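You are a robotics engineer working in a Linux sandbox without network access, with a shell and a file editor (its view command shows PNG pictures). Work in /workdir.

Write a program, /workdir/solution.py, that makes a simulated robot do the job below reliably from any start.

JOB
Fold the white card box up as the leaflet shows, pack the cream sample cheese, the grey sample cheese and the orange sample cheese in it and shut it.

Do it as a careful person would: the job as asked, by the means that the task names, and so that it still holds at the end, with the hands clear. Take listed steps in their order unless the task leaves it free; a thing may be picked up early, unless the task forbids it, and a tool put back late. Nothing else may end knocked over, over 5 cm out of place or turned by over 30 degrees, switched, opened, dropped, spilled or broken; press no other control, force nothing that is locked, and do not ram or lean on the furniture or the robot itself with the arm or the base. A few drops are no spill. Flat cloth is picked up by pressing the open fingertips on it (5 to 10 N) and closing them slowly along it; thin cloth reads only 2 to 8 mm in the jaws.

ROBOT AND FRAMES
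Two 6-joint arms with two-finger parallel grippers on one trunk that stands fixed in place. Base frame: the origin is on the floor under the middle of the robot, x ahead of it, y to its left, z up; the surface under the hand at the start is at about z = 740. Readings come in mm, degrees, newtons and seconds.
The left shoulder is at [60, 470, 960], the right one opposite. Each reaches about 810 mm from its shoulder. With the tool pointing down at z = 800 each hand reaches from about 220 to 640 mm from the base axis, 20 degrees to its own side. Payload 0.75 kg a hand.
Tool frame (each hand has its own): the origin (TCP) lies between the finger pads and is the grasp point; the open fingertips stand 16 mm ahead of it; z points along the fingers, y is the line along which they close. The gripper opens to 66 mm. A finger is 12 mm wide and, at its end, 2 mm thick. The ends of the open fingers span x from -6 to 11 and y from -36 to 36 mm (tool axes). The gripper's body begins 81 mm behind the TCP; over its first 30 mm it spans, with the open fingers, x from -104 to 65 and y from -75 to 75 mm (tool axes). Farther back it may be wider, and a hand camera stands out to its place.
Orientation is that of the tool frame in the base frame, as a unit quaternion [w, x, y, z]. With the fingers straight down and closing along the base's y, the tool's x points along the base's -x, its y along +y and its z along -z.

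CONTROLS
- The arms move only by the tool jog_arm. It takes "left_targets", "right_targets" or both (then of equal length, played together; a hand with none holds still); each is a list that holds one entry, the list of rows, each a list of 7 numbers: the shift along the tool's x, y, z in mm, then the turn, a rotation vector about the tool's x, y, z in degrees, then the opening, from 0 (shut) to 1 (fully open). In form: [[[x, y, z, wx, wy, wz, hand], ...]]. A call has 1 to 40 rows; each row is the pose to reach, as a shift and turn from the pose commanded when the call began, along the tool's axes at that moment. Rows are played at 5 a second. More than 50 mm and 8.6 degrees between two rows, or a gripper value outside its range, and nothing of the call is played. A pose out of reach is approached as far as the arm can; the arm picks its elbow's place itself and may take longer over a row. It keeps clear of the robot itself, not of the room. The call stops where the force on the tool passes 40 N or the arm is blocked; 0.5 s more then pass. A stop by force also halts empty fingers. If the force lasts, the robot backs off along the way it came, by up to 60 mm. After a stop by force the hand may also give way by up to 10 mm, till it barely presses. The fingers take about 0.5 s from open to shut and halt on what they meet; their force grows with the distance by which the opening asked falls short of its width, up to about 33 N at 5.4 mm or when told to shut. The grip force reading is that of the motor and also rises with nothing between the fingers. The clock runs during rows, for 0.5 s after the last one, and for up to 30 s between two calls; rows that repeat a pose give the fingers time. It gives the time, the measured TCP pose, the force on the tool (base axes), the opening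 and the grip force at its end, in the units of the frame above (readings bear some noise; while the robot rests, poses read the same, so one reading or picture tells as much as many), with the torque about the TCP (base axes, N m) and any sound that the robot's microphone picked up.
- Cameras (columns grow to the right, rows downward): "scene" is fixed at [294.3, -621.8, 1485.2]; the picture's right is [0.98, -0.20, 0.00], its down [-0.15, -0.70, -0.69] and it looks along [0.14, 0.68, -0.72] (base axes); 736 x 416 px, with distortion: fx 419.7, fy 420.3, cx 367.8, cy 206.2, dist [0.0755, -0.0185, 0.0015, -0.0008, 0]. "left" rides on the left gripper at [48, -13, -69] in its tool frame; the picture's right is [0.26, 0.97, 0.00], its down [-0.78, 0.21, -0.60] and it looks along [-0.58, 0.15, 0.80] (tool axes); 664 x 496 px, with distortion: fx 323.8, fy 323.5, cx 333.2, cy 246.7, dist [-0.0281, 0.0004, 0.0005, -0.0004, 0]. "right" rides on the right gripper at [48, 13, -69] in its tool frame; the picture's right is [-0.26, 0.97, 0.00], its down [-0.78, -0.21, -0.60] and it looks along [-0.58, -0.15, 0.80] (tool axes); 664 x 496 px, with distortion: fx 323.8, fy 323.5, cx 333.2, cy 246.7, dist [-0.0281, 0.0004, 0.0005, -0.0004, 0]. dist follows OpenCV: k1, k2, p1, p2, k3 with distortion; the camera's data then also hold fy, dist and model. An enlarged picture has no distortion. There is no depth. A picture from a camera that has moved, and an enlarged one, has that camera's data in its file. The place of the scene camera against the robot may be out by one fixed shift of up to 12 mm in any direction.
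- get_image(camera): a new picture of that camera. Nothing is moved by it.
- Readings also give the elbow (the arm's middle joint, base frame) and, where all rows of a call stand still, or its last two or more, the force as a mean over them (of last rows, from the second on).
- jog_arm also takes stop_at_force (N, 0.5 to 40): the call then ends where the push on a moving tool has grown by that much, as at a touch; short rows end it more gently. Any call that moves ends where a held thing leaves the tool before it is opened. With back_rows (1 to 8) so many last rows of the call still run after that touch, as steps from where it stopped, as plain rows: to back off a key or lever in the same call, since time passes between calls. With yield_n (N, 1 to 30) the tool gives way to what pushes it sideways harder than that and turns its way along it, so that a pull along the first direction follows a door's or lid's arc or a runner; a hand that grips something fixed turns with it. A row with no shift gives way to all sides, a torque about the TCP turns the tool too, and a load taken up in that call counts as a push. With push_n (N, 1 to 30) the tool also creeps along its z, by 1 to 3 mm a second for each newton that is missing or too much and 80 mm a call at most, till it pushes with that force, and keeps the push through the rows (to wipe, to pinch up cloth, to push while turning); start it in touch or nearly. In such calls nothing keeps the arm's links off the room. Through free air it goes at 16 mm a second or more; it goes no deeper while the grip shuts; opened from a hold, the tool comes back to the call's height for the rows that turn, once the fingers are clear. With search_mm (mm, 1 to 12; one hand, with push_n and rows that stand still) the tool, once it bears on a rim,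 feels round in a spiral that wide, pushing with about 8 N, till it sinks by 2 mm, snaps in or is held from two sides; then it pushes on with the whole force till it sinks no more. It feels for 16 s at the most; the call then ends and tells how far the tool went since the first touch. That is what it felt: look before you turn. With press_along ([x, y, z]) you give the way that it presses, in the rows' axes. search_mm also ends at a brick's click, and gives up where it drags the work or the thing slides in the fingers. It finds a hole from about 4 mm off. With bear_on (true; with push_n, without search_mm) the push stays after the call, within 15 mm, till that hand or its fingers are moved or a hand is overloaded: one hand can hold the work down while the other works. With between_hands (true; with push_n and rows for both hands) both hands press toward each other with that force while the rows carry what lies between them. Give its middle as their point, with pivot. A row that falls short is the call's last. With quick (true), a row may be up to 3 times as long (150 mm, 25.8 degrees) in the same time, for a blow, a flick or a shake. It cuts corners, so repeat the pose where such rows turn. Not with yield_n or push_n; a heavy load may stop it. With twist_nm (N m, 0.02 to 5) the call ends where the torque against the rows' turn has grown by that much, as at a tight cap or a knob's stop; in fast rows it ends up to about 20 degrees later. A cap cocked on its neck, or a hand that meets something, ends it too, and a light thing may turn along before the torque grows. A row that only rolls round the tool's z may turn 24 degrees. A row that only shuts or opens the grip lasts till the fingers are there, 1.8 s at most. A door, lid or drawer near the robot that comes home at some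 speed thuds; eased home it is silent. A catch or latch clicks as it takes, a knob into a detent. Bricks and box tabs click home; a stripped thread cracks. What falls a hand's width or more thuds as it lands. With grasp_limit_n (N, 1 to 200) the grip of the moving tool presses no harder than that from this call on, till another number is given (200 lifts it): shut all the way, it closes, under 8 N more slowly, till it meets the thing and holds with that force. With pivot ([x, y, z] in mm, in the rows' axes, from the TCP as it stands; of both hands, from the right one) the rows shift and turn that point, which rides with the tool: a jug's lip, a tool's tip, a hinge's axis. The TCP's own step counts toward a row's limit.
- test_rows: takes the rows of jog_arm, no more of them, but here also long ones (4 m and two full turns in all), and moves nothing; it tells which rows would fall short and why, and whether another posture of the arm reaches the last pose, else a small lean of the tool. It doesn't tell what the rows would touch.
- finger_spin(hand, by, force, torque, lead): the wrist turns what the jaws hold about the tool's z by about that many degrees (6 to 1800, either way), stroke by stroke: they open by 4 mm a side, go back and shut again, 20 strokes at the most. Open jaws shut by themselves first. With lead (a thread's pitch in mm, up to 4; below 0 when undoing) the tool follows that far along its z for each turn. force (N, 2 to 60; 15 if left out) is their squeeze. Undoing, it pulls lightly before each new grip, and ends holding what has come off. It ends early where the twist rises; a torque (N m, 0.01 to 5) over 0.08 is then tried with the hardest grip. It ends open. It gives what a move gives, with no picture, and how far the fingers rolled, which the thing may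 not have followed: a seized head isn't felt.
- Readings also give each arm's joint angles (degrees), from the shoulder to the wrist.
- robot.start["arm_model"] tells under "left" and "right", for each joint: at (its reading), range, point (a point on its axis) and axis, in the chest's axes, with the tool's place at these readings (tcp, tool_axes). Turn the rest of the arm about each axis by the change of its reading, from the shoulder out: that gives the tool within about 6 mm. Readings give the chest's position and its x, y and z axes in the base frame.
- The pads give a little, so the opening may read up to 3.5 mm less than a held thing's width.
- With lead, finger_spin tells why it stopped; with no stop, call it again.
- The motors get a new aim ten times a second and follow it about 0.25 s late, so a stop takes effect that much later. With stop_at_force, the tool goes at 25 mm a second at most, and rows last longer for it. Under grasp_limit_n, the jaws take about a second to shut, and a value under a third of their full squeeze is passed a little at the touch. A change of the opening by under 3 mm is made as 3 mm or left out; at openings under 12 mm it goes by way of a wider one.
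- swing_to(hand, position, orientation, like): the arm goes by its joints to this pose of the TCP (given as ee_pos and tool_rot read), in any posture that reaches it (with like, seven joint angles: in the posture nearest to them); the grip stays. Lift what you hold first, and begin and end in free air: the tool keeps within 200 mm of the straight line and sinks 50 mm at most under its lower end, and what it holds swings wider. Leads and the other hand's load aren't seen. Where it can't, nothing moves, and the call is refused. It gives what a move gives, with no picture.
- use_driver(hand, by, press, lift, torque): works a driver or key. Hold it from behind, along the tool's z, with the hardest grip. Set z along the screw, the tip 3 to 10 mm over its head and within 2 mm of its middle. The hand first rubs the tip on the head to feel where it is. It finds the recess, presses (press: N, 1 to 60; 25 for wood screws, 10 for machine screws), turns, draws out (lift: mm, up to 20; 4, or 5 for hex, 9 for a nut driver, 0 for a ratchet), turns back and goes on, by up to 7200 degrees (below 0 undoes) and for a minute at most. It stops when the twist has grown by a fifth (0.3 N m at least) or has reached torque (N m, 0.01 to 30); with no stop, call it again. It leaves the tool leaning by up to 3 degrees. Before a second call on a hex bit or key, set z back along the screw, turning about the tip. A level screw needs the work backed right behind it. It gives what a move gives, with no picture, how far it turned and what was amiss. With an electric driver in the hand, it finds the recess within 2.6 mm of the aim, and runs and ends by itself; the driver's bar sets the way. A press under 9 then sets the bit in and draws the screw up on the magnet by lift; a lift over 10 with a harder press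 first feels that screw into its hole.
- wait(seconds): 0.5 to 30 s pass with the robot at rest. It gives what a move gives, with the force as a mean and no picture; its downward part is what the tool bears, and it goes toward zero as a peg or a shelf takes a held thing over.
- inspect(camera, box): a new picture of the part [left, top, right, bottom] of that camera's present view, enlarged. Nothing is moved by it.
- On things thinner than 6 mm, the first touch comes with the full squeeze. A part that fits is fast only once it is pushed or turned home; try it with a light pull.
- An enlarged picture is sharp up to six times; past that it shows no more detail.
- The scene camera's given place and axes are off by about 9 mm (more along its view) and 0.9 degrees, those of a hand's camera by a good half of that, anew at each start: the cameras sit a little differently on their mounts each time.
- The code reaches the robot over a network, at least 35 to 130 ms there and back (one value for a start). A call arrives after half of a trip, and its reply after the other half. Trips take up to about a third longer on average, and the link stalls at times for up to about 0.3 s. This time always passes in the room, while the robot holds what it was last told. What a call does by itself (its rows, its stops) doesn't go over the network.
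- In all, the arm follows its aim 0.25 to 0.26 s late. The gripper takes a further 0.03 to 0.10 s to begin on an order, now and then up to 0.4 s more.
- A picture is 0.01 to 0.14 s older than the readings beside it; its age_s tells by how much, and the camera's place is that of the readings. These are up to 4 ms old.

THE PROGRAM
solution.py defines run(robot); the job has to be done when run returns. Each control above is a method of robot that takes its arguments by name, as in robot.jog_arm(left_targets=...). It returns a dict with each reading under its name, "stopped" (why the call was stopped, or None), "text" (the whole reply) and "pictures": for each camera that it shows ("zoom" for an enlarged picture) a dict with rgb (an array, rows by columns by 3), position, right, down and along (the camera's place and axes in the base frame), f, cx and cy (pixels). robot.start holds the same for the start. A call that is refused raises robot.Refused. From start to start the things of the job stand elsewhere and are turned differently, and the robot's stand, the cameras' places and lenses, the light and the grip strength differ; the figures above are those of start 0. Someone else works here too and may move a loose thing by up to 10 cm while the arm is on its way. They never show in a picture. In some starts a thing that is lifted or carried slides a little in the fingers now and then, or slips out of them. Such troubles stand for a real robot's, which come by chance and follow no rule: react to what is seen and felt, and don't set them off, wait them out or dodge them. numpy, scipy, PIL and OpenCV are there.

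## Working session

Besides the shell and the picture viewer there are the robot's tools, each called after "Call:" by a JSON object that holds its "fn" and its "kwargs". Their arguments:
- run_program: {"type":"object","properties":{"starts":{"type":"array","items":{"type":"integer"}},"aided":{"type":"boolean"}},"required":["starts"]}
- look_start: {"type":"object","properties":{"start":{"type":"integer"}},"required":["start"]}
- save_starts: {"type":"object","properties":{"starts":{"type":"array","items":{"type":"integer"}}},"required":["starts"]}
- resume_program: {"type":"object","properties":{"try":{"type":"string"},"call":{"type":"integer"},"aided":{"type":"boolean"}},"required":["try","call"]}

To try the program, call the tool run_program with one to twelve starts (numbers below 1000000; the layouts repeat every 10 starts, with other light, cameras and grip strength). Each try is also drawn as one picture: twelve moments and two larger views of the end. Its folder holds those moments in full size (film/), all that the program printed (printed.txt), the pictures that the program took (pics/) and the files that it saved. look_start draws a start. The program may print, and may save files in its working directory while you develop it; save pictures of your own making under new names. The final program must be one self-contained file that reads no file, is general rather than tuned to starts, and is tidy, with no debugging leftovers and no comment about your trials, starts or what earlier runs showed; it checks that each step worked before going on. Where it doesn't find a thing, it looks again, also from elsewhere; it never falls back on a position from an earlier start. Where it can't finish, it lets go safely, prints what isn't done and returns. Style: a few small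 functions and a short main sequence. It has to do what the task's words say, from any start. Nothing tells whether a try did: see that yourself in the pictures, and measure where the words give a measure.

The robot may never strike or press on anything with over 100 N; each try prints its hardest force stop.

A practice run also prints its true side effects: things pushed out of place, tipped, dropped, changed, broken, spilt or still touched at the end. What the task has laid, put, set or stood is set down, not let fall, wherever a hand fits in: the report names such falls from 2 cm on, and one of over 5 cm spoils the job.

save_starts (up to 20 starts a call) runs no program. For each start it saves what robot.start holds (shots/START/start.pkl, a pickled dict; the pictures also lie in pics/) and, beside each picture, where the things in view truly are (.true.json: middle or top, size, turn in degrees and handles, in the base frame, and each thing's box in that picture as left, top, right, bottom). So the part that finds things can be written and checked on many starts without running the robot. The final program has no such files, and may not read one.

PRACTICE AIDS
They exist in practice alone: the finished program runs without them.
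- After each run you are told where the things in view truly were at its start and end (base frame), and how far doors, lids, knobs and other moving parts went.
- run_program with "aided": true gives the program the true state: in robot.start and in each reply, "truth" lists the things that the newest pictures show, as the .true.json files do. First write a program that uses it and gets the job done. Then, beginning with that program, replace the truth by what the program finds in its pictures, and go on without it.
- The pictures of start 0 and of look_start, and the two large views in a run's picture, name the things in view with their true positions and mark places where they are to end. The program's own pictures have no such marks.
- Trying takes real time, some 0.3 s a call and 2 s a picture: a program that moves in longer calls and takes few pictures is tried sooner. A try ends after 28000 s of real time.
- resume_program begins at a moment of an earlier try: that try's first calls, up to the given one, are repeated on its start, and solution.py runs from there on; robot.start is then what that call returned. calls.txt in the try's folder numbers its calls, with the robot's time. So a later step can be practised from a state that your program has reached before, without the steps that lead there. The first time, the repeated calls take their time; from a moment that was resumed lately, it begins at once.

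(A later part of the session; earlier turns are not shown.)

```bash
cd /workdir && ls && wc -l src/*.py && cat src/a_kin.py src/b_box.py
```

```text
cam.py
dev
mk.py
old
pics
runs
shots
solution.py
src
start0
v
   90 src/a_kin.py
  110 src/b_box.py
  171 src/c_vision.py
  203 src/d_move.py
   75 src/e_calib.py
   94 src/e_look.py
  278 src/f_stance.py
   90 src/g_fold.py
   50 src/h_find.py
   93 src/h_pack.py
   75 src/i_shut.py
   83 src/y_main.py
 1412 total
"""Fold a pizza-style card box from its flat blank, pack three cheeses in it and shut it."""
import re
from contextlib import contextmanager, suppress
from functools import partial

import cv2
import numpy as np
from scipy.spatial.transform import Rotation

X, Y, Z = np.eye(3)
SIDES = ("left", "right")


class Failed(Exception):
    """A step could not be done."""


# ---------------------------------------------------------------- poses and arm kinematics

def unit(v):
    return np.asarray(v, float) / np.linalg.norm(v)


def unit_rows(v):
    return v / (np.linalg.norm(v, axis=-1, keepdims=True) + 1e-9)


def turn(axis, degrees, about=(0, 0, 0)):
    """4 x 4 turn about an axis through a point."""
    m = np.eye(4)
    k = np.array([[0, -axis[2], axis[1]], [axis[2], 0, -axis[0]], [-axis[1], axis[0], 0]])
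    a = np.radians(degrees)
    m[:3, :3] += np.sin(a) * k + (1 - np.cos(a)) * k @ k
    m[:3, 3] = about - m[:3, :3] @ about
    return m


def motion(shift, rotvec=(0, 0, 0)):
    """4 x 4 pose from a shift (mm) and a rotation vector (degrees)."""
    m = np.eye(4)
    m[:3, :3] = Rotation.from_rotvec(np.radians(rotvec)).as_matrix()
    m[:3, 3] = shift
    return m


def shift_and_turn(m):
    return np.r_[m[:3, 3], np.degrees(Rotation.from_matrix(m[:3, :3]).as_rotvec())]


def apply(m, points):
    return np.asarray(points, float) @ m[:3, :3].T + m[:3, 3]


SHOULDER = {"left": np.array([60., 470, 960]), "right": np.array([60., -470, 960])}
JOINT_SIGN = {"left": np.array([-1, 1, 1, -1, 1, -1]), "right": np.ones(6)}
UPPER_ARM, FOREARM, HAND = np.array([60., 0, 300]), 300.0, 199.7


def forward(side, q):
    """Tool pose at six joint angles."""
    q = q * JOINT_SIGN[side]
    return (motion(SHOULDER[side]) @ turn(Z, q[0]) @ turn(Y, q[1]) @ motion(UPPER_ARM)
            @ turn(Y, q[2] - 90) @ motion(FOREARM * X) @ turn(X, q[3]) @ turn(Y, q[4]) @ turn(X, q[5])
            @ motion(HAND * X) @ turn(Y, 90))


def inverse(side, pose):
    """Joint angles for a tool pose (elbow up, wrist bent down); None if it is out of reach."""
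    w = pose[:3, 3] - HAND * pose[:3, 2] - SHOULDER[side]
    flat, span, upper = np.hypot(w[0], w[1]), np.linalg.norm(w), np.linalg.norm(UPPER_ARM)
    if span > upper + FOREARM - 3:
        return None
    rise = np.arctan2(w[2], flat) + np.arccos((upper ** 2 + span ** 2 - FOREARM ** 2) / (2 * upper * span))
    dip = np.degrees(np.arctan2(upper * np.sin(rise) - w[2], flat - upper * np.cos(rise)))
    heading = np.degrees(np.arctan2(w[1], w[0]))
    shoulder = np.degrees(np.arctan2(UPPER_ARM[2], UPPER_ARM[0]) - rise)
    wrist = (turn(Z, heading) @ turn(Y, dip)).T[:3, :3] @ (pose @ turn(Y, -90))[:3, :3]
    q = np.r_[heading, shoulder, dip - shoulder + 90, Rotation.from_matrix(wrist).as_euler("XYX", degrees=True)]
    return q * JOINT_SIGN[side] if q[1] < 67 and q[4] < 123 and max(abs(q[3]), abs(q[5])) < 171 else None



def jacobian(side, q, tip=(0, 0, 0)):
    """Shift (mm) of a point of the tool and turn (radians) per radian of each joint, in base axes."""
    now, columns = forward(side, q), []
    for step in np.eye(6) * 0.01:
        then = forward(side, q + step)
        spin = Rotation.from_matrix(then[:3, :3] @ now[:3, :3].T).as_rotvec()
        columns.append(np.r_[apply(then, tip) - apply(now, tip), spin] / np.radians(0.01))
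    return np.array(columns).T

# ---------------------------------------------------------------- the box as hinged panels
# Box frame: origin in the middle of the floor panel, y toward the double front wall, z up.

def both_halves(half):
    return half + [(-x, y) for x, y in half[::-1]]


def panel_table():
    """name: (parent, point on the crease, axis that folds it inward, outline on the flat blank)."""
    table = {
        "floor": (None, None, None, both_halves([(76.5, 81.5), (76.5, -81.5)])),
        "front": ("floor", (0, 81.5, 0), X, both_halves([(78, 130.5), (78, 86.6), (76.5, 81.5)])),
        "rim": ("front", (0, 130.5, 0), X, both_halves([(74, 137.5), (74, 130.5)])),
        "inner": ("rim", (0, 137.5, 0), X, both_halves([(24.6, 184.6), (26.4, 187.6), (57.5, 187.6), (60, 184.6),
                                                        (70.7, 184.6), (74.3, 137.5)])),
        "back": ("floor", (0, -81.5, 0), -X, both_halves([(77, -81.5), (77, -130.5)])),
        "lid": ("back", (0, -130.5, 0), -X, both_halves([(73.2, -130.5), (73.2, -283.5)])),
        "flap": ("lid", (0, -283.5, 0), -X, both_halves([(67.7, -283.5), (56.1, -325.2)])),
    }
    for s in (1, -1):
        for name, parent, crease, axis, outline in (
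            ("side", "floor", (76.5, 0), -s * Y, [(76.5, 78.4), (126, 78.4), (126, -78.4), (76.5, -78.4)]),
            ("front ear", ("side", s), (0, 78.4), X,
             [(79.7, 78.4), (79.7, 138.5), (113.4, 138.5), (124, 118.4), (124, 78.4)]),
            ("back ear", ("side", s), (0, -78.4), -X,
             [(79.7, -78.4), (124, -78.4), (124, -114.4), (113.9, -134.7), (79.7, -134.7)]),
            ("wing", "lid", (71.7, 0), -s * Y, [(73.2, -136.9), (81, -138.4), (89.9, -144.2), (97.3, -153.3),
                                                (105.9, -166.8), (113.7, -182), (113.7, -261.4), (73.2, -277.4)]),
        ):
            table[name, s] = (parent, (s * crease[0], crease[1], 0), axis, [(s * x, y) for x, y in outline[::s]])
    return table


PANELS = panel_table()
FOLDS = list(PANELS)[1:]
HALF_CARD = 1.5
SLOTS = [[(a, 77.3), (a, 73.1), (b, 73.1), (b, 77.3)] for a, b in ((23.9, 60.8), (-60.8, -23.9))]


def box_pose(state):
    x, y, z, tip_x, tip_y, yaw = state["box"]
    return motion((x, y, z)) @ turn(Z, yaw) @ turn(X, tip_x) @ turn(Y, tip_y)


def panel_poses(folds, root=np.eye(4)):
    """Where each panel's part of the flat blank has gone, at these fold angles."""
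    poses = {"floor": root}
    for name, angle in zip(FOLDS, folds):
        parent, point, axis, _ = PANELS[name]
        poses[name] = poses[parent] @ turn(axis, angle, point)
    return poses


def outline_samples(step=4):
    """Points along all panel borders: place, outward normal, panel, and the panel across a crease (or -1)."""
    names, found = list(PANELS), []
    outlines = [(i, PANELS[name][3]) for i, name in enumerate(names)] + [(0, slot) for slot in SLOTS]
    for i, outline in outlines:
        for a, b in zip(np.array(outline), np.roll(outline, -1, 0)):
            length = np.linalg.norm(b - a)
            normal = np.array([a[1] - b[1], b[0] - a[0]]) / length
            count = int(length / step) if length > 6 else 0
            for t in (np.arange(count) + 0.5) / max(count, 1):
                p = a + t * (b - a)
                across = [j for j, name in enumerate(names) if j != i and cv2.pointPolygonTest(
                    np.float32(PANELS[name][3]), tuple(p + 0.5 * normal), False) > 0]
                found.append((*p, 0, *normal, 0, i, across[0] if across else -1))
    found = np.array(found)
    return found[:, :3], found[:, 3:6], found[:, 6].astype(int), found[:, 7].astype(int)


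def half_planes(outline):
    """A matrix that takes x, y, 1 to the distances outside each side of the outline's hull."""
    hull = cv2.convexHull(np.float32(outline))[:, 0]
    normals = unit_rows((np.roll(hull, -1, 0) - hull) @ [[0, -1], [1, 0]])
    return np.c_[normals, -(normals * hull).sum(1)].T


EDGE_POINT, EDGE_NORMAL, EDGE_PANEL, EDGE_ACROSS = outline_samples()
HULLS = [half_planes(outline) for *_, outline in PANELS.values()]


def on_panels(state, points, panels):
    """Base-frame places of points given on the flat blank."""
    poses = np.array(list(panel_poses(state["folds"], box_pose(state)).values()))[panels]
    return np.einsum("nij,nj->ni", poses[:, :3, :3], points) + poses[:, :3, 3]


def visible_edges(state, eye):
    """Border points that stand out as seen from eye: flat places, outward normals, panels, and which are lit."""
    poses = panel_poses(state["folds"], box_pose(state))
    eyes = np.array([apply(np.linalg.inv(m), eye) for m in poses.values()])
    facing = np.sign(eyes[:, 2])
    points = EDGE_POINT + np.outer(facing[EDGE_PANEL], HALF_CARD * Z)
    crease = EDGE_ACROSS >= 0
    points[crease] += EDGE_NORMAL[crease] * HALF_CARD * 0.7
    sight = unit_rows(eyes[EDGE_PANEL] - points)
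    light = facing * [m[2, 2] for m in poses.values()]
    ridge = (facing[EDGE_PANEL] < 0) & ((facing[EDGE_ACROSS] > 0) | (light[EDGE_PANEL] > light[EDGE_ACROSS] + 0.6))
    keep = (abs(sight[:, 2]) > 0.15) & (~crease | ridge)
    world = on_panels(state, points, EDGE_PANEL)
    for i, m in enumerate(poses.values()):
        local = (world - m[:3, 3]) @ m[:3, :3]
        behind = np.flatnonzero(keep & (local[:, 2] * facing[i] < 0) & (EDGE_PANEL != i) & (EDGE_ACROSS != i))
        local = local[behind]
        hit = local + (eyes[i] - local) * (local[:, 2] / (local[:, 2] - eyes[i, 2]))[:, None]
        keep[behind] = (hit[:, :2] @ HULLS[i][:2] + HULLS[i][2]).max(1) > 2
    return points[keep], EDGE_NORMAL[keep], EDGE_PANEL[keep], light[EDGE_PANEL[keep]] > 0.8
```

```bash
cd /workdir && cat src/c_vision.py src/d_move.py
```

```text
# ---------------------------------------------------------------- cameras and model fitting
# A state holds the box pose, the fold angles and the errors of the robot's own figures:
# per arm six joint offsets and a shoulder shift, per camera a shift, a turn and a focal error.

TABLE_Z = 740.0


def first_state():
    state = {"box": np.array([420, 0, TABLE_Z + HALF_CARD, 0, 0, 0]), "folds": np.zeros(len(FOLDS))}
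    state.update({side + " arm": np.zeros(9) for side in SIDES})
    state.update({name: np.zeros(7) for name in (*SIDES, "scene")})
    return state


def arm_error(state, side, q):
    """The motion that takes the tool from where it is read to where it is."""
    error = state[side + " arm"]
    return motion(error[6:]) @ forward(side, q + error[:6]) @ np.linalg.inv(forward(side, q))


class View:
    """One picture, with its camera and the edge images that the fits use."""

    def __init__(self, name, picture, q=None):
        self.name, self.q, self.lens, self.slopes = name, q, picture, {}
        self.pose = np.eye(4)
        self.pose[:3] = np.column_stack([picture[k] for k in ("right", "down", "along", "position")])
        self.rgb = picture["rgb"].astype(np.float32)
        self.white = np.log(self.rgb[..., 2] + 20)
        self.wood = np.log(self.rgb[..., 0] + 20) - self.white
        smooth = cv2.GaussianBlur(self.rgb, (0, 0), 1)
        dark = smooth.max(2) < 0.42 * np.percentile(smooth[..., 2], 95)
        dark = cv2.morphologyEx(dark.astype(np.uint8), cv2.MORPH_OPEN, np.ones((9, 9)))
        self.clear = np.zeros(dark.shape, np.float32)
        self.clear[4:-4, 4:-4] = 1 - cv2.dilate(dark, np.ones((9, 9)))[4:-4, 4:-4]

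    def camera(self, state):
        pose = self.pose @ motion(state[self.name][:3], state[self.name][3:6])
        return pose if self.q is None else arm_error(state, self.name, self.q) @ pose

    def project(self, state, points):
        p = apply(np.linalg.inv(self.camera(state)), points)
        x, y = (np.clip(p[..., i] / np.maximum(p[..., 2], 1), -2, 2) for i in (0, 1))
        k1, k2, p1, p2, k3 = self.lens.get("dist", np.zeros(5))
        r = np.minimum(x * x + y * y, 3)
        s = 1 + r * (k1 + r * (k2 + r * k3)) + state[self.name][6] / 100
        x, y = x * s + 2 * p1 * x * y + p2 * (r + 2 * x * x), y * s + p1 * (r + 2 * y * y) + 2 * p2 * x * y
        return np.stack([self.lens["cx"] + self.lens["f"] * x,
                         self.lens["cy"] + self.lens.get("fy", self.lens["f"]) * y], -1)

    def edges(self, state):
        """The model's visible border points, their panels, pixels and outward normals, and which are lit."""
        points, normals, panels, lit = visible_edges(state, self.camera(state)[:3, 3])
        at, out, along = (self.project(state, on_panels(state, p, panels))
                          for p in (points, points + normals, points + np.cross(Z, normals)))
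        across = unit_rows((along - at) @ [[0, 1], [-1, 0]])
        return points, panels, at, across * np.sign(((out - at) * across).sum(1))[:, None], lit

    def drop(self, image, blur, pixels, normals):
        """How steeply an image falls along the normals at these pixels."""
        if (image, blur) not in self.slopes:
            smooth = cv2.GaussianBlur(getattr(self, image), (0, 0), blur)
            self.slopes[image, blur] = np.dstack([cv2.Sobel(smooth, -1, *d) * self.clear * blur / 8
                                                  for d in ((1, 0), (0, 1))])
        return -(sample(self.slopes[image, blur], pixels) * normals).sum(-1)

    def match(self, state, reach):
        """For each border point the card edge within reach pixels: points, panels, pixels, normals, found."""
        points, panels, at, normals, _ = self.edges(state)
        steps = np.arange(-reach, reach + 0.01, 0.25)
        pixels = at[:, None] + steps[:, None] * normals[:, None]
        drop = self.drop("white", max(0.8, reach / 8), pixels, normals[:, None])
        best = (np.minimum(drop, 0.1 + 0.1 * drop) * (1 - 0.5 * (steps / reach) ** 2)).argmax(1)
        index = np.arange(len(at))
        found = (drop[index, best] > 0.03) & (best > 0) & (best < len(steps) - 1)
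        seen = sample(self.clear, at[:, None])[:, 0] > 0.9
        return [a[seen] for a in (points, panels, pixels[index, best] - 0.3 * normals, normals, found)]


def sample(image, pixels):
    if not pixels.size:
        return np.zeros(pixels.shape[:2] + image.shape[2:])
    return cv2.remap(image, np.float32(pixels), None, cv2.INTER_LINEAR)


def fit(state, views, spread, prior=None, reaches=(14, 9, 6, 4, 2.5, 2.5)):
    """Fit the entries of the state that have a spread to the card's edges; also gives their covariance."""
    prior = prior or state
    free = [(key, i, s) for key, sd in spread.items() for i, s in enumerate(sd) if s > 0]

    def moved(change):
        new = {key: value.copy() for key, value in state.items()}
        for (key, i, _), d in zip(free, change):
            new[key][i] += d
        return new

    stiffness = np.diag([s ** -2.0 for _, _, s in free])
    for reach in reaches:
        blocks = []
        for view in views:
            *matches, found = view.match(state, reach)
            points, panels, pixels, normals = (a[found] for a in matches)
            world = on_panels(state, points, panels)

            def misfit(s, key=None):
                at = view.project(s, on_panels(s, points, panels) if key in ("box", "folds") else world)
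                return ((at - pixels) * normals).sum(1)

            now = misfit(state)
            blocks.append(np.column_stack([now] + [
                (misfit(moved(d), key) - now) / 0.01 if key.split()[0] in ("box", "folds", view.name) else 0 * now
                for d, (key, _, _) in zip(np.eye(len(free)) * 0.01, free)]))
        misfits, slopes = np.vstack(blocks)[:, 0], np.vstack(blocks)[:, 1:]
        pull = stiffness @ [prior[key][i] - state[key][i] for key, i, _ in free]
        change = np.zeros(len(free))
        for _ in range(6):
            weight = 0.25 / (1 + ((misfits + slopes @ change) / (reach / 4)) ** 2)
            information = slopes.T @ (slopes * weight[:, None]) + stiffness
            change = np.linalg.solve(information, pull - slopes.T @ (weight * misfits))
        state = moved(change)
    return state, np.linalg.inv(information)


def agreement(state, views, panels=None):
    """Share of the model's border points in clear view that lie on an edge, and how many those are."""
    hits = []
    for view in views:
        _, on, _, _, found = view.match(state, 2.5)
        hits += [f for f, i in zip(found, on) if panels is None or list(PANELS)[i] in panels]
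    return (np.mean(hits) if hits else 0.0), int(np.sum(hits))


def outline_score(view, pixels, normals, blur):
    """How well each set of pixels follows a card edge against the wooden table."""
    white = view.drop("white", blur, pixels, normals)
    wood = -view.drop("wood", blur, pixels, normals)
    return np.clip(np.minimum(white, wood), 0, 0.06).sum(1)


def search_box(state, views, reach, swing):
    """Try places within reach mm and turns within swing degrees; gives the state that suits the pictures best."""
    steps = np.arange(-reach, reach + 1, 6.0)
    shifts = np.array([(x, y, 0) for x in steps for y in steps])
    best = (-1, None)
    for yaw in np.arange(-swing, swing + 1, 3):
        trial, score = dict(state, box=state["box"] + [0, 0, 0, 0, 0, yaw]), 0
        for view in views:
            points, panels, _, normals, _ = (a[::5] for a in view.edges(trial))
            pixels = view.project(trial, on_panels(trial, points, panels) + shifts[:, None])
            blur = 2.5 * view.lens["f"] / np.linalg.norm(view.pose[:3, 3] - state["box"][:3])
            score += outline_score(view, pixels, normals, np.clip(blur, 1.5, 5))
        if score.max() > best[0]:
            best = (score.max(), dict(trial, box=trial["box"] + np.r_[shifts[score.argmax()], 0, 0, 0]))
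    return best[1]


def search_wrist(state, view):
    """Coarse turn of a wrist that brings the model onto the blank in its camera's picture."""
    steps = np.arange(-48, 49, 3.0)
    shifts = np.array([(x, y) for x in steps for y in steps])
    best = (-1, None)
    for roll in range(-6, 7, 2):
        trial = dict(state, **{view.name: state[view.name] + [0, 0, 0, 0, 0, roll, 0]})
        _, _, at, normals, _ = view.edges(trial)
        score = outline_score(view, at[::2] + shifts[:, None], normals[::2], 3)
        if score.max() > best[0]:
            x, y = np.degrees(shifts[score.argmax()] / view.lens["f"]) * 0.85
            best = (score.max(), dict(state, **{view.name: trial[view.name] + [0, 0, 0, y, -x, 0, 0]}))
    return best[1]


# ---------------------------------------------------------------- moving the hands

FULL_OPENING = 66.0
OVERLOAD = 38.5
STICTION = np.array([0.25, 0.9, 0.55, 0.25, 0.27, 0.5])  # degrees by which each joint trails its aim
SAG = np.array([0, 1.25, 0.35, 0, 0.2, 0])  # degrees by which each joint hangs below its aim
STIFFNESS = np.array([60, 290, 250, 20, 40, 12])  # N m per radian


class Aim:
    """A tool pose given by where a point of the tool goes, with an opening and a force to exert there."""

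    def __init__(self, point, pointing, closing, tip=(3, 0, 16), opening=None, push=(0, 0, 0)):
        z = unit(pointing)
        y = unit(closing - z * (z @ closing))
        self.pose = np.eye(4)
        self.pose[:3, :3] = np.column_stack([np.cross(y, z), y, z])
        self.pose[:3, 3] = point - self.pose[:3, :3] @ tip
        self.tip, self.opening, self.push = tip, opening, push


def between(a, b, t):
    step = shift_and_turn(np.linalg.inv(a) @ b) * t
    return a @ motion(step[:3], step[3:])


class Hand:
    """One arm: where it was last aimed, and which way its joints' friction is loaded."""

    def __init__(self, side):
        self.side = side
        self.command = None
        self.row = np.r_[np.zeros(6), FULL_OPENING, np.zeros(6)]  # joint angles, opening, joint preload
        self.lag = np.zeros(6)

    def restart(self, command, q):
        self.command, self.row, self.lag = command, np.r_[q, self.row[6], np.zeros(6)], np.zeros(6)


class Rig:
    """The robot, with what it has learned about itself and the box."""

    def __init__(self, robot):
        self.robot, self.reading = robot, robot.start
        self.state = first_state()
        self.hands = {side: Hand(side) for side in SIDES}

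    def joints(self, side):
        return np.delete(self.reading[side + "_joint angles"], 2)

    def read_pose(self, side):
        w, x, y, z = self.reading[side + "_tool_rot"]
        return motion(self.reading[side + "_ee_pos"], Rotation.from_quat([x, y, z, w]).as_rotvec(degrees=True))

    def pose(self, side):
        """Where the tool truly is."""
        return arm_error(self.state, side, self.joints(side)) @ self.read_pose(side)

    def goal(self, side):
        """Where the tool is meant to be."""
        error = self.state[side + " arm"]
        return motion(error[6:]) @ forward(side, self.hands[side].row[:6] + error[:6])

    def solve(self, side, pose):
        """Joint readings at which the tool is truly at this pose, or None."""
        error = self.state[side + " arm"]
        q = inverse(side, motion(-error[6:]) @ pose)
        return None if q is None else q - error[:6]

    def swing(self, side, q):
        """Go to a posture by the joints; after this the commanded pose is known exactly."""
        pose = forward(side, q - SAG)
        x, y, z, w = Rotation.from_matrix(pose[:3, :3]).as_quat()
        self.reading = self.robot.swing_to(hand=side, position=pose[:3, 3].tolist(), orientation=[w, x, y, z],
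                                           like=np.insert(q, 2, 0).tolist())
        self.hands[side].restart(pose, q)

    def plan(self, side, aims, speed):
        """Rows of joint angles, opening and joint preload, in one list per aim."""
        row, pose, legs = self.hands[side].row, self.goal(side), []
        for aim in aims:
            q = self.solve(side, aim.pose)
            if q is None:
                raise Failed(f"the {side} hand cannot reach {aim.pose[:3, 3].round()}")
            torque = jacobian(side, q, aim.tip)[:3].T @ aim.push / 1000
            end = np.r_[q, row[6] if aim.opening is None else aim.opening, np.degrees(torque / STIFFNESS)]
            step = shift_and_turn(np.linalg.inv(pose) @ aim.pose)
            count = int(1 + max(np.linalg.norm(step[:3]) * 5 / speed,
                                max(np.linalg.norm(step[3:]) / 6.5, abs(q - row[:6]).max() / 10) / max(speed / 200, 1)))
            leg = np.linspace(row, end, count + 1)
            for i in range(1, count):
                straight = self.solve(side, between(pose, aim.pose, i / count))
                leg[i, :6] = np.nan if straight is None else straight
            if not abs(np.diff(leg[:, :6], axis=0)).max() < 25:
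                leg = np.linspace(row, end, 2 * count + 1)
            legs.append(leg)
            row, pose = end, aim.pose
        return legs

    def move(self, speed=200, options=None, **paths):
        """Take one or both hands through their aims, in step with each other."""
        legs = {side: self.plan(side, path, speed) for side, path in paths.items()}
        tracks = {side: [self.hands[side].row] for side in legs}
        for i in range(max(map(len, legs.values()))):
            count = max(len(leg[i]) - 1 for leg in legs.values() if i < len(leg))
            for side, track in tracks.items():
                leg = legs[side][i] if i < len(legs[side]) else np.array([track[-1]] * 2)
                at = np.arange(1, count + 1) / count * (len(leg) - 1)
                track += list(np.array([np.interp(at, range(len(leg)), column) for column in leg.T]).T)
        self.play({side: self.commands(side, track[1:]) for side, track in tracks.items()}, **(options or {}))
        for side in paths:
            free = self.goal(side)[2, 3] > TABLE_Z + 70 and not self.hands[side].row[7:].any()
            if free and np.linalg.norm((self.pose(side) - self.goal(side))[:3, 3]) > 24:
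                raise Failed(f"the {side} hand is off its course")

    def commands(self, side, track):
        """Commanded poses that lead each joint by its friction, sag and preload, so that it follows the track."""
        hand, commands = self.hands[side], []
        for row in track:
            hand.lag = np.clip(hand.lag + (row[:6] - hand.row[:6]) * 2, -STICTION, STICTION)
            hand.row = row
            commands.append((forward(side, row[:6] + row[7:] + hand.lag - SAG), row[6] / FULL_OPENING))
        return commands

    def play(self, aims, **options):
        """Send commanded poses in calls of 40 rows; card that slips out of a loose grip is no reason to stop."""
        aims = self.in_short_rows(aims)
        rows, done = {}, 40
        for side, poses in aims.items():
            back = np.linalg.inv(self.hands[side].command)
            rows[side + "_targets"] = [[[*shift_and_turn(back @ pose).tolist(), float(np.clip(opening, 0, 1))]
                                        for pose, opening in poses[:done]]]
            self.hands[side].command = poses[:done][-1][0]
        self.reading = self.robot.jog_arm(**rows, **options)
        stop = self.reading["stopped"]
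        strain = max(np.linalg.norm(self.reading[side + "_ft_force"]) for side in SIDES)
        if stop and "left the tool" in stop and strain < OVERLOAD:
            done = min([done, *map(int, re.findall(r"row (\d+)", stop))])
            for side in aims:
                self.hands[side].command = forward(side, self.joints(side) - SAG)
        elif stop or "out of reach" in self.reading["text"] or strain > OVERLOAD:
            for side in SIDES:
                self.hands[side].restart(forward(side, self.joints(side) - SAG), self.joints(side))
            raise Failed(f"the arm was stopped: {stop or 'too hard or too far'}")
        if len(poses) > done:
            self.play({side: poses[done:] for side, poses in aims.items()}, **options)

    def rise(self, side):
        """Let go, lift a hand straight up, and learn its commanded pose anew."""
        now, opening = self.pose(side), min(self.reading[side + "_gripper_width"] + 8, FULL_OPENING)
        homeward = unit(SHOULDER[side] - now[:3, 3])
        lifts = [motion(h * Z + (h > 70) * 20 * homeward) @ now for h in (0, 0, 0, 30, 60, 120)]
        track = [np.r_[q, opening, np.zeros(6)] for q in (self.solve(side, pose) for pose in lifts) if q is not None]
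        if track and now[2, 3] < TABLE_Z + 200:
            self.play({side: self.commands(side, track)})
        self.swing(side, self.hands[side].row[:6])

    def in_short_rows(self, aims):
        """Split rows that are longer than a call allows."""
        short, last = {side: [] for side in aims}, {side: self.hands[side].command for side in aims}
        for row in zip(*aims.values()):
            steps = [shift_and_turn(np.linalg.inv(last[side]) @ pose) for side, (pose, _) in zip(aims, row)]
            count = int(1 + max(max(np.linalg.norm(s[:3]) / 48, np.linalg.norm(s[3:]) / 8.3) for s in steps))
            for side, (pose, opening) in zip(aims, row):
                short[side] += [(between(last[side], pose, (i + 1) / count), opening) for i in range(count)]
                last[side] = pose
        return short

    def view(self, name, part=None):
        """A new picture of a camera, or an enlarged part of it."""
        if part is None:
            picture = self.robot.get_image(camera=name)["pictures"][name]
        else:
            picture = self.robot.inspect(camera=name, box=part)["pictures"]["zoom"]
        return View(name, picture, self.joints(name) if name in SIDES else None)

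    def scene_view(self, middle, radius):
        """The scene camera's enlarged picture of what lies within radius mm of a point."""
        whole = View("scene", self.robot.start["pictures"]["scene"])
        ring = [middle + radius * np.array([np.cos(a), np.sin(a), 0]) for a in np.arange(0, 6.3, 0.5)]
        pixels, size = whole.project(self.state, np.array(ring)), whole.rgb.shape[1::-1]
        low, high = np.clip(pixels.min(0), 0, np.subtract(size, 20)), np.clip(pixels.max(0), 20, size)
        return self.view("scene", [int(v) for v in (*low, *high)])


def let_go(rig):
    """Open both hands and lift them clear of the table."""
    for side in SIDES:
        for _ in range(3):
            with suppress(Failed, rig.robot.Refused):
                rig.rise(side)
                break


@contextmanager
def one_try(rig):
    """Whatever goes wrong in here ends with the hands clear, ready for another try."""
    try:
        yield
    except (Failed, rig.robot.Refused) as why:
        print("Hitch:", why)
        let_go(rig)
```

```bash
cd /workdir && cat src/e_calib.py src/e_look.py
```

```text
# ---------------------------------------------------------------- finding the box, calibrating on it

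OUTWARD = {"left": 1, "right": -1}
BOX_LOOSE = [30, 30, 0, 0, 0, 10]
ARM_SPREAD = [1.5, 1.5, 1.5, 2.5, 2, 2.5, 1.5, 1.5, 1.5]
CAMERA_SPREAD = [6, 6, 6, 0.6, 0.6, 0.6, 0.4]


def leaning(side, point, lean=0.0, sway=0.0, roll=0.0):
    """Fingertips at point, leaning away from the shoulder, swayed sideways and rolled about the fingers."""
    away = np.subtract(point, SHOULDER[side])
    m = turn(Z, np.degrees(np.arctan2(away[1], away[0]))) @ turn(Y, -lean) @ turn(X, sway) @ turn(Z, -roll)
    return Aim(np.asarray(point, float), -m[:3, 2], m[:3, 1])


def rest_pose(side):
    """Out of the scene camera's way."""
    return leaning(side, (235, OUTWARD[side] * 615, 990))


def watch_pose(side, point, height=260, swerve=0):
    """Above and short of a point on the table, or swerved round it, with the hand's camera looking at it."""
    toward = (SHOULDER[side] - point) * (1, 1, 0)
    short = min(175, np.linalg.norm(toward) - 150)
    for angle in np.linspace(swerve, 0, 5):
        back = apply(turn(Z, -OUTWARD[side] * angle), short * unit(toward))
        aim = leaning(side, np.r_[(point + back)[:2], TABLE_Z + height], short / 5 - 21, 0, OUTWARD[side] * angle * 1.45)
        if inverse(side, motion(-20 * unit(toward)) @ aim.pose) is not None:
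            break
    aim.opening = FULL_OPENING
    return aim


def survey_poses(rig, side):
    """Varied postures from which the wrist camera sees the blank."""
    s, poses = OUTWARD[side], []
    for x, y, height, lean, sway, roll in ((-60, 60, 170, 15, 0, 0), (-40, 60, 100, 10, 20, 60),
                                           (-80, 40, 130, 35, -20, 70), (-20, 80, 90, 5, -20, 0),
                                           (-60, 40, 110, 35, 15, -40), (0, 90, 150, 10, -10, -70),
                                           (-90, 60, 90, 0, 20, -50)):
        point = np.array([rig.state["box"][0] + x, rig.state["box"][1] - 50 + s * (y + 30), TABLE_Z + height])
        for _ in range(30):
            pose = leaning(side, point, lean, s * sway, -s * roll)
            if inverse(side, motion(15 * unit(point - SHOULDER[side])) @ pose.pose) is not None:
                poses.append(pose)
                break
            point = point + 10 * unit((SHOULDER[side] - point) * [1, 1, 0])
    return poses


def calibrate(rig):
    """Find the flat blank and fit the errors of cameras and arms to its outline."""
    def check(views):
        if min(agreement(rig.state, [view])[0] for view in views) < 0.5:
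            raise Failed("the blank was not found, or was moved meanwhile")

    rig.state = first_state()
    for side in SIDES:
        rig.swing(side, inverse(side, rest_pose(side).pose))
    scene, spread = rig.view("scene"), {"box": BOX_LOOSE, "scene": CAMERA_SPREAD}
    rig.state, _ = fit(search_box(rig.state, [scene], 180, 45), [scene], spread, reaches=(6, 4, 2.5, 2.5))
    prior, middle = dict(first_state(), box=rig.state["box"]), apply(box_pose(rig.state), (0, -70, 0))
    views = [rig.scene_view(middle, 260)]
    for side in SIDES:
        spread.update({side: CAMERA_SPREAD, side + " arm": ARM_SPREAD})
        for i, pose in enumerate(survey_poses(rig, side)):
            rig.move(**{side: [pose]})
            views.append(rig.view(side))
            if i == 0:
                rig.state, _ = fit(search_wrist(rig.state, views[-1]), views[-1:], {side: [30, 30, 30, 5, 5, 5]})
            rig.state, _ = fit(rig.state, views, spread, prior, reaches=(14, 7, 4, 2.5))
            check(views)
        rig.move(**{side: [rest_pose(side)]})
    check([rig.scene_view(middle, 260)])


# ---------------------------------------------------------------- keeping track of the box

WRIST_PLAY = [1, 1, 1, 0.4, 0.4, 0.4]
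DOUBT = 35.0  # evidence that a fold needs to be believed at an unexpected angle


def fold(state, name):
    return state["folds"][FOLDS.index(name)]


def with_folds(state, angles):
    return dict(state, folds=np.array([angles.get(name, now) for name, now in zip(FOLDS, state["folds"])], float))


def evidence(state, views):
    """Border points of the model that lie on an edge, less those that do not; shaded card may be the darker side."""
    total = 0.0
    for view in views:
        _, _, at, normals, lit = view.edges(state)
        steps = np.arange(-2, 2.1, 1)
        drop = view.drop("white", 1, at[:, None] + steps[:, None] * normals[:, None], normals[:, None])
        strength = np.clip(np.where(lit[:, None], drop, abs(drop)) / 0.04, 0, 1) * (1 - 0.08 * steps ** 2)
        total += (strength.max(1, initial=0) - 0.45) @ sample(view.clear, at[:, None])[:, 0]
    return total


def scan_folds(state, views, names):
    """Try all angles of these panels, one panel after the other, and take those that suit the pictures far better."""
    for name in names:
        best = max((with_folds(state, {name: angle}) for angle in range(0, 121, 3)), key=lambda s: evidence(s, views))
        if evidence(best, views) > evidence(state, views) + DOUBT:
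            state = best
    return state


def fit_box(state, views, prior, reaches):
    spread = {"box": BOX_LOOSE, "folds": [3] * len(FOLDS), "left": WRIST_PLAY, "right": WRIST_PLAY}
    return fit(state, views, spread, dict(prior, box=state["box"], folds=state["folds"]), reaches)[0]


def find_box(state, views, expected, reach):
    """The state that suits the pictures best, with the box within reach mm of where it was."""
    guesses = [fit_box(search_box(guess, views, reach, reach // 12 * 3), views, state, (8, 5, 3, 2.5))
               for guess in (with_folds(state, expected), state)[:1 + bool(expected)]]
    best = max(guesses, key=lambda s: evidence(s, views))
    return fit_box(scan_folds(best, views, expected), views, state, (4, 2.5))


def update_box(rig, views, expected):
    """Fit the box's place and the folds expected to change, searching ever wider; tells whether that worked."""
    results = []
    for reach in (0, 36, 132):
        results.append(find_box(rig.state, views, expected, reach))
        if agreement(results[-1], views)[0] > 0.76:
            break
    best = max(results, key=lambda s: evidence(s, views))
    share, count = agreement(best, views)
    if share < 0.58 or count < 60:
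        return False
    rig.state = with_folds(dict(rig.state, box=best["box"]), {name: fold(best, name) for name in expected})
    return True


def box_view(rig, radius=300):
    return rig.scene_view(apply(box_pose(rig.state), (0, -60, 20)), radius)


def glance(rig):
    """Look from where the hands are, and make sure that the box is still where they are aimed."""
    before = rig.state["box"]
    update_box(rig, [box_view(rig), rig.view("left"), rig.view("right")], {})
    if np.any(abs(rig.state["box"] - before) > (10, 10, 1, 1, 1, 6)):
        raise Failed("the box has moved")


def survey(rig, expected=None):
    """Stand back and find the box and its folds, above all those of the panels just worked on; gives the views."""
    in_the_way = "left" if rig.robot.start["pictures"]["scene"]["position"][1] > 0 else "right"
    for aside, height, radius in ((0, 260, 300), (0, 300, 420), (60, 330, 420), (-60, 330, 420)):
        with one_try(rig):
            views = []
            for swerve in (60, 0):
                rig.move(**{side: [watch_pose(side, apply(box_pose(rig.state), (aside, y, 0)), height, swerve)]
                            for side, y in (("left", 40), ("right", -120))})
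                views += [rig.view(side) for side in SIDES]
            rig.move(**{in_the_way: [rest_pose(in_the_way)]})
            for side in SIDES:
                rig.swing(side, rig.hands[side].row[:6])
            views.insert(0, box_view(rig, radius))
            if update_box(rig, views, expected or {}):
                return views
    raise Failed("the box is not to be seen")
```

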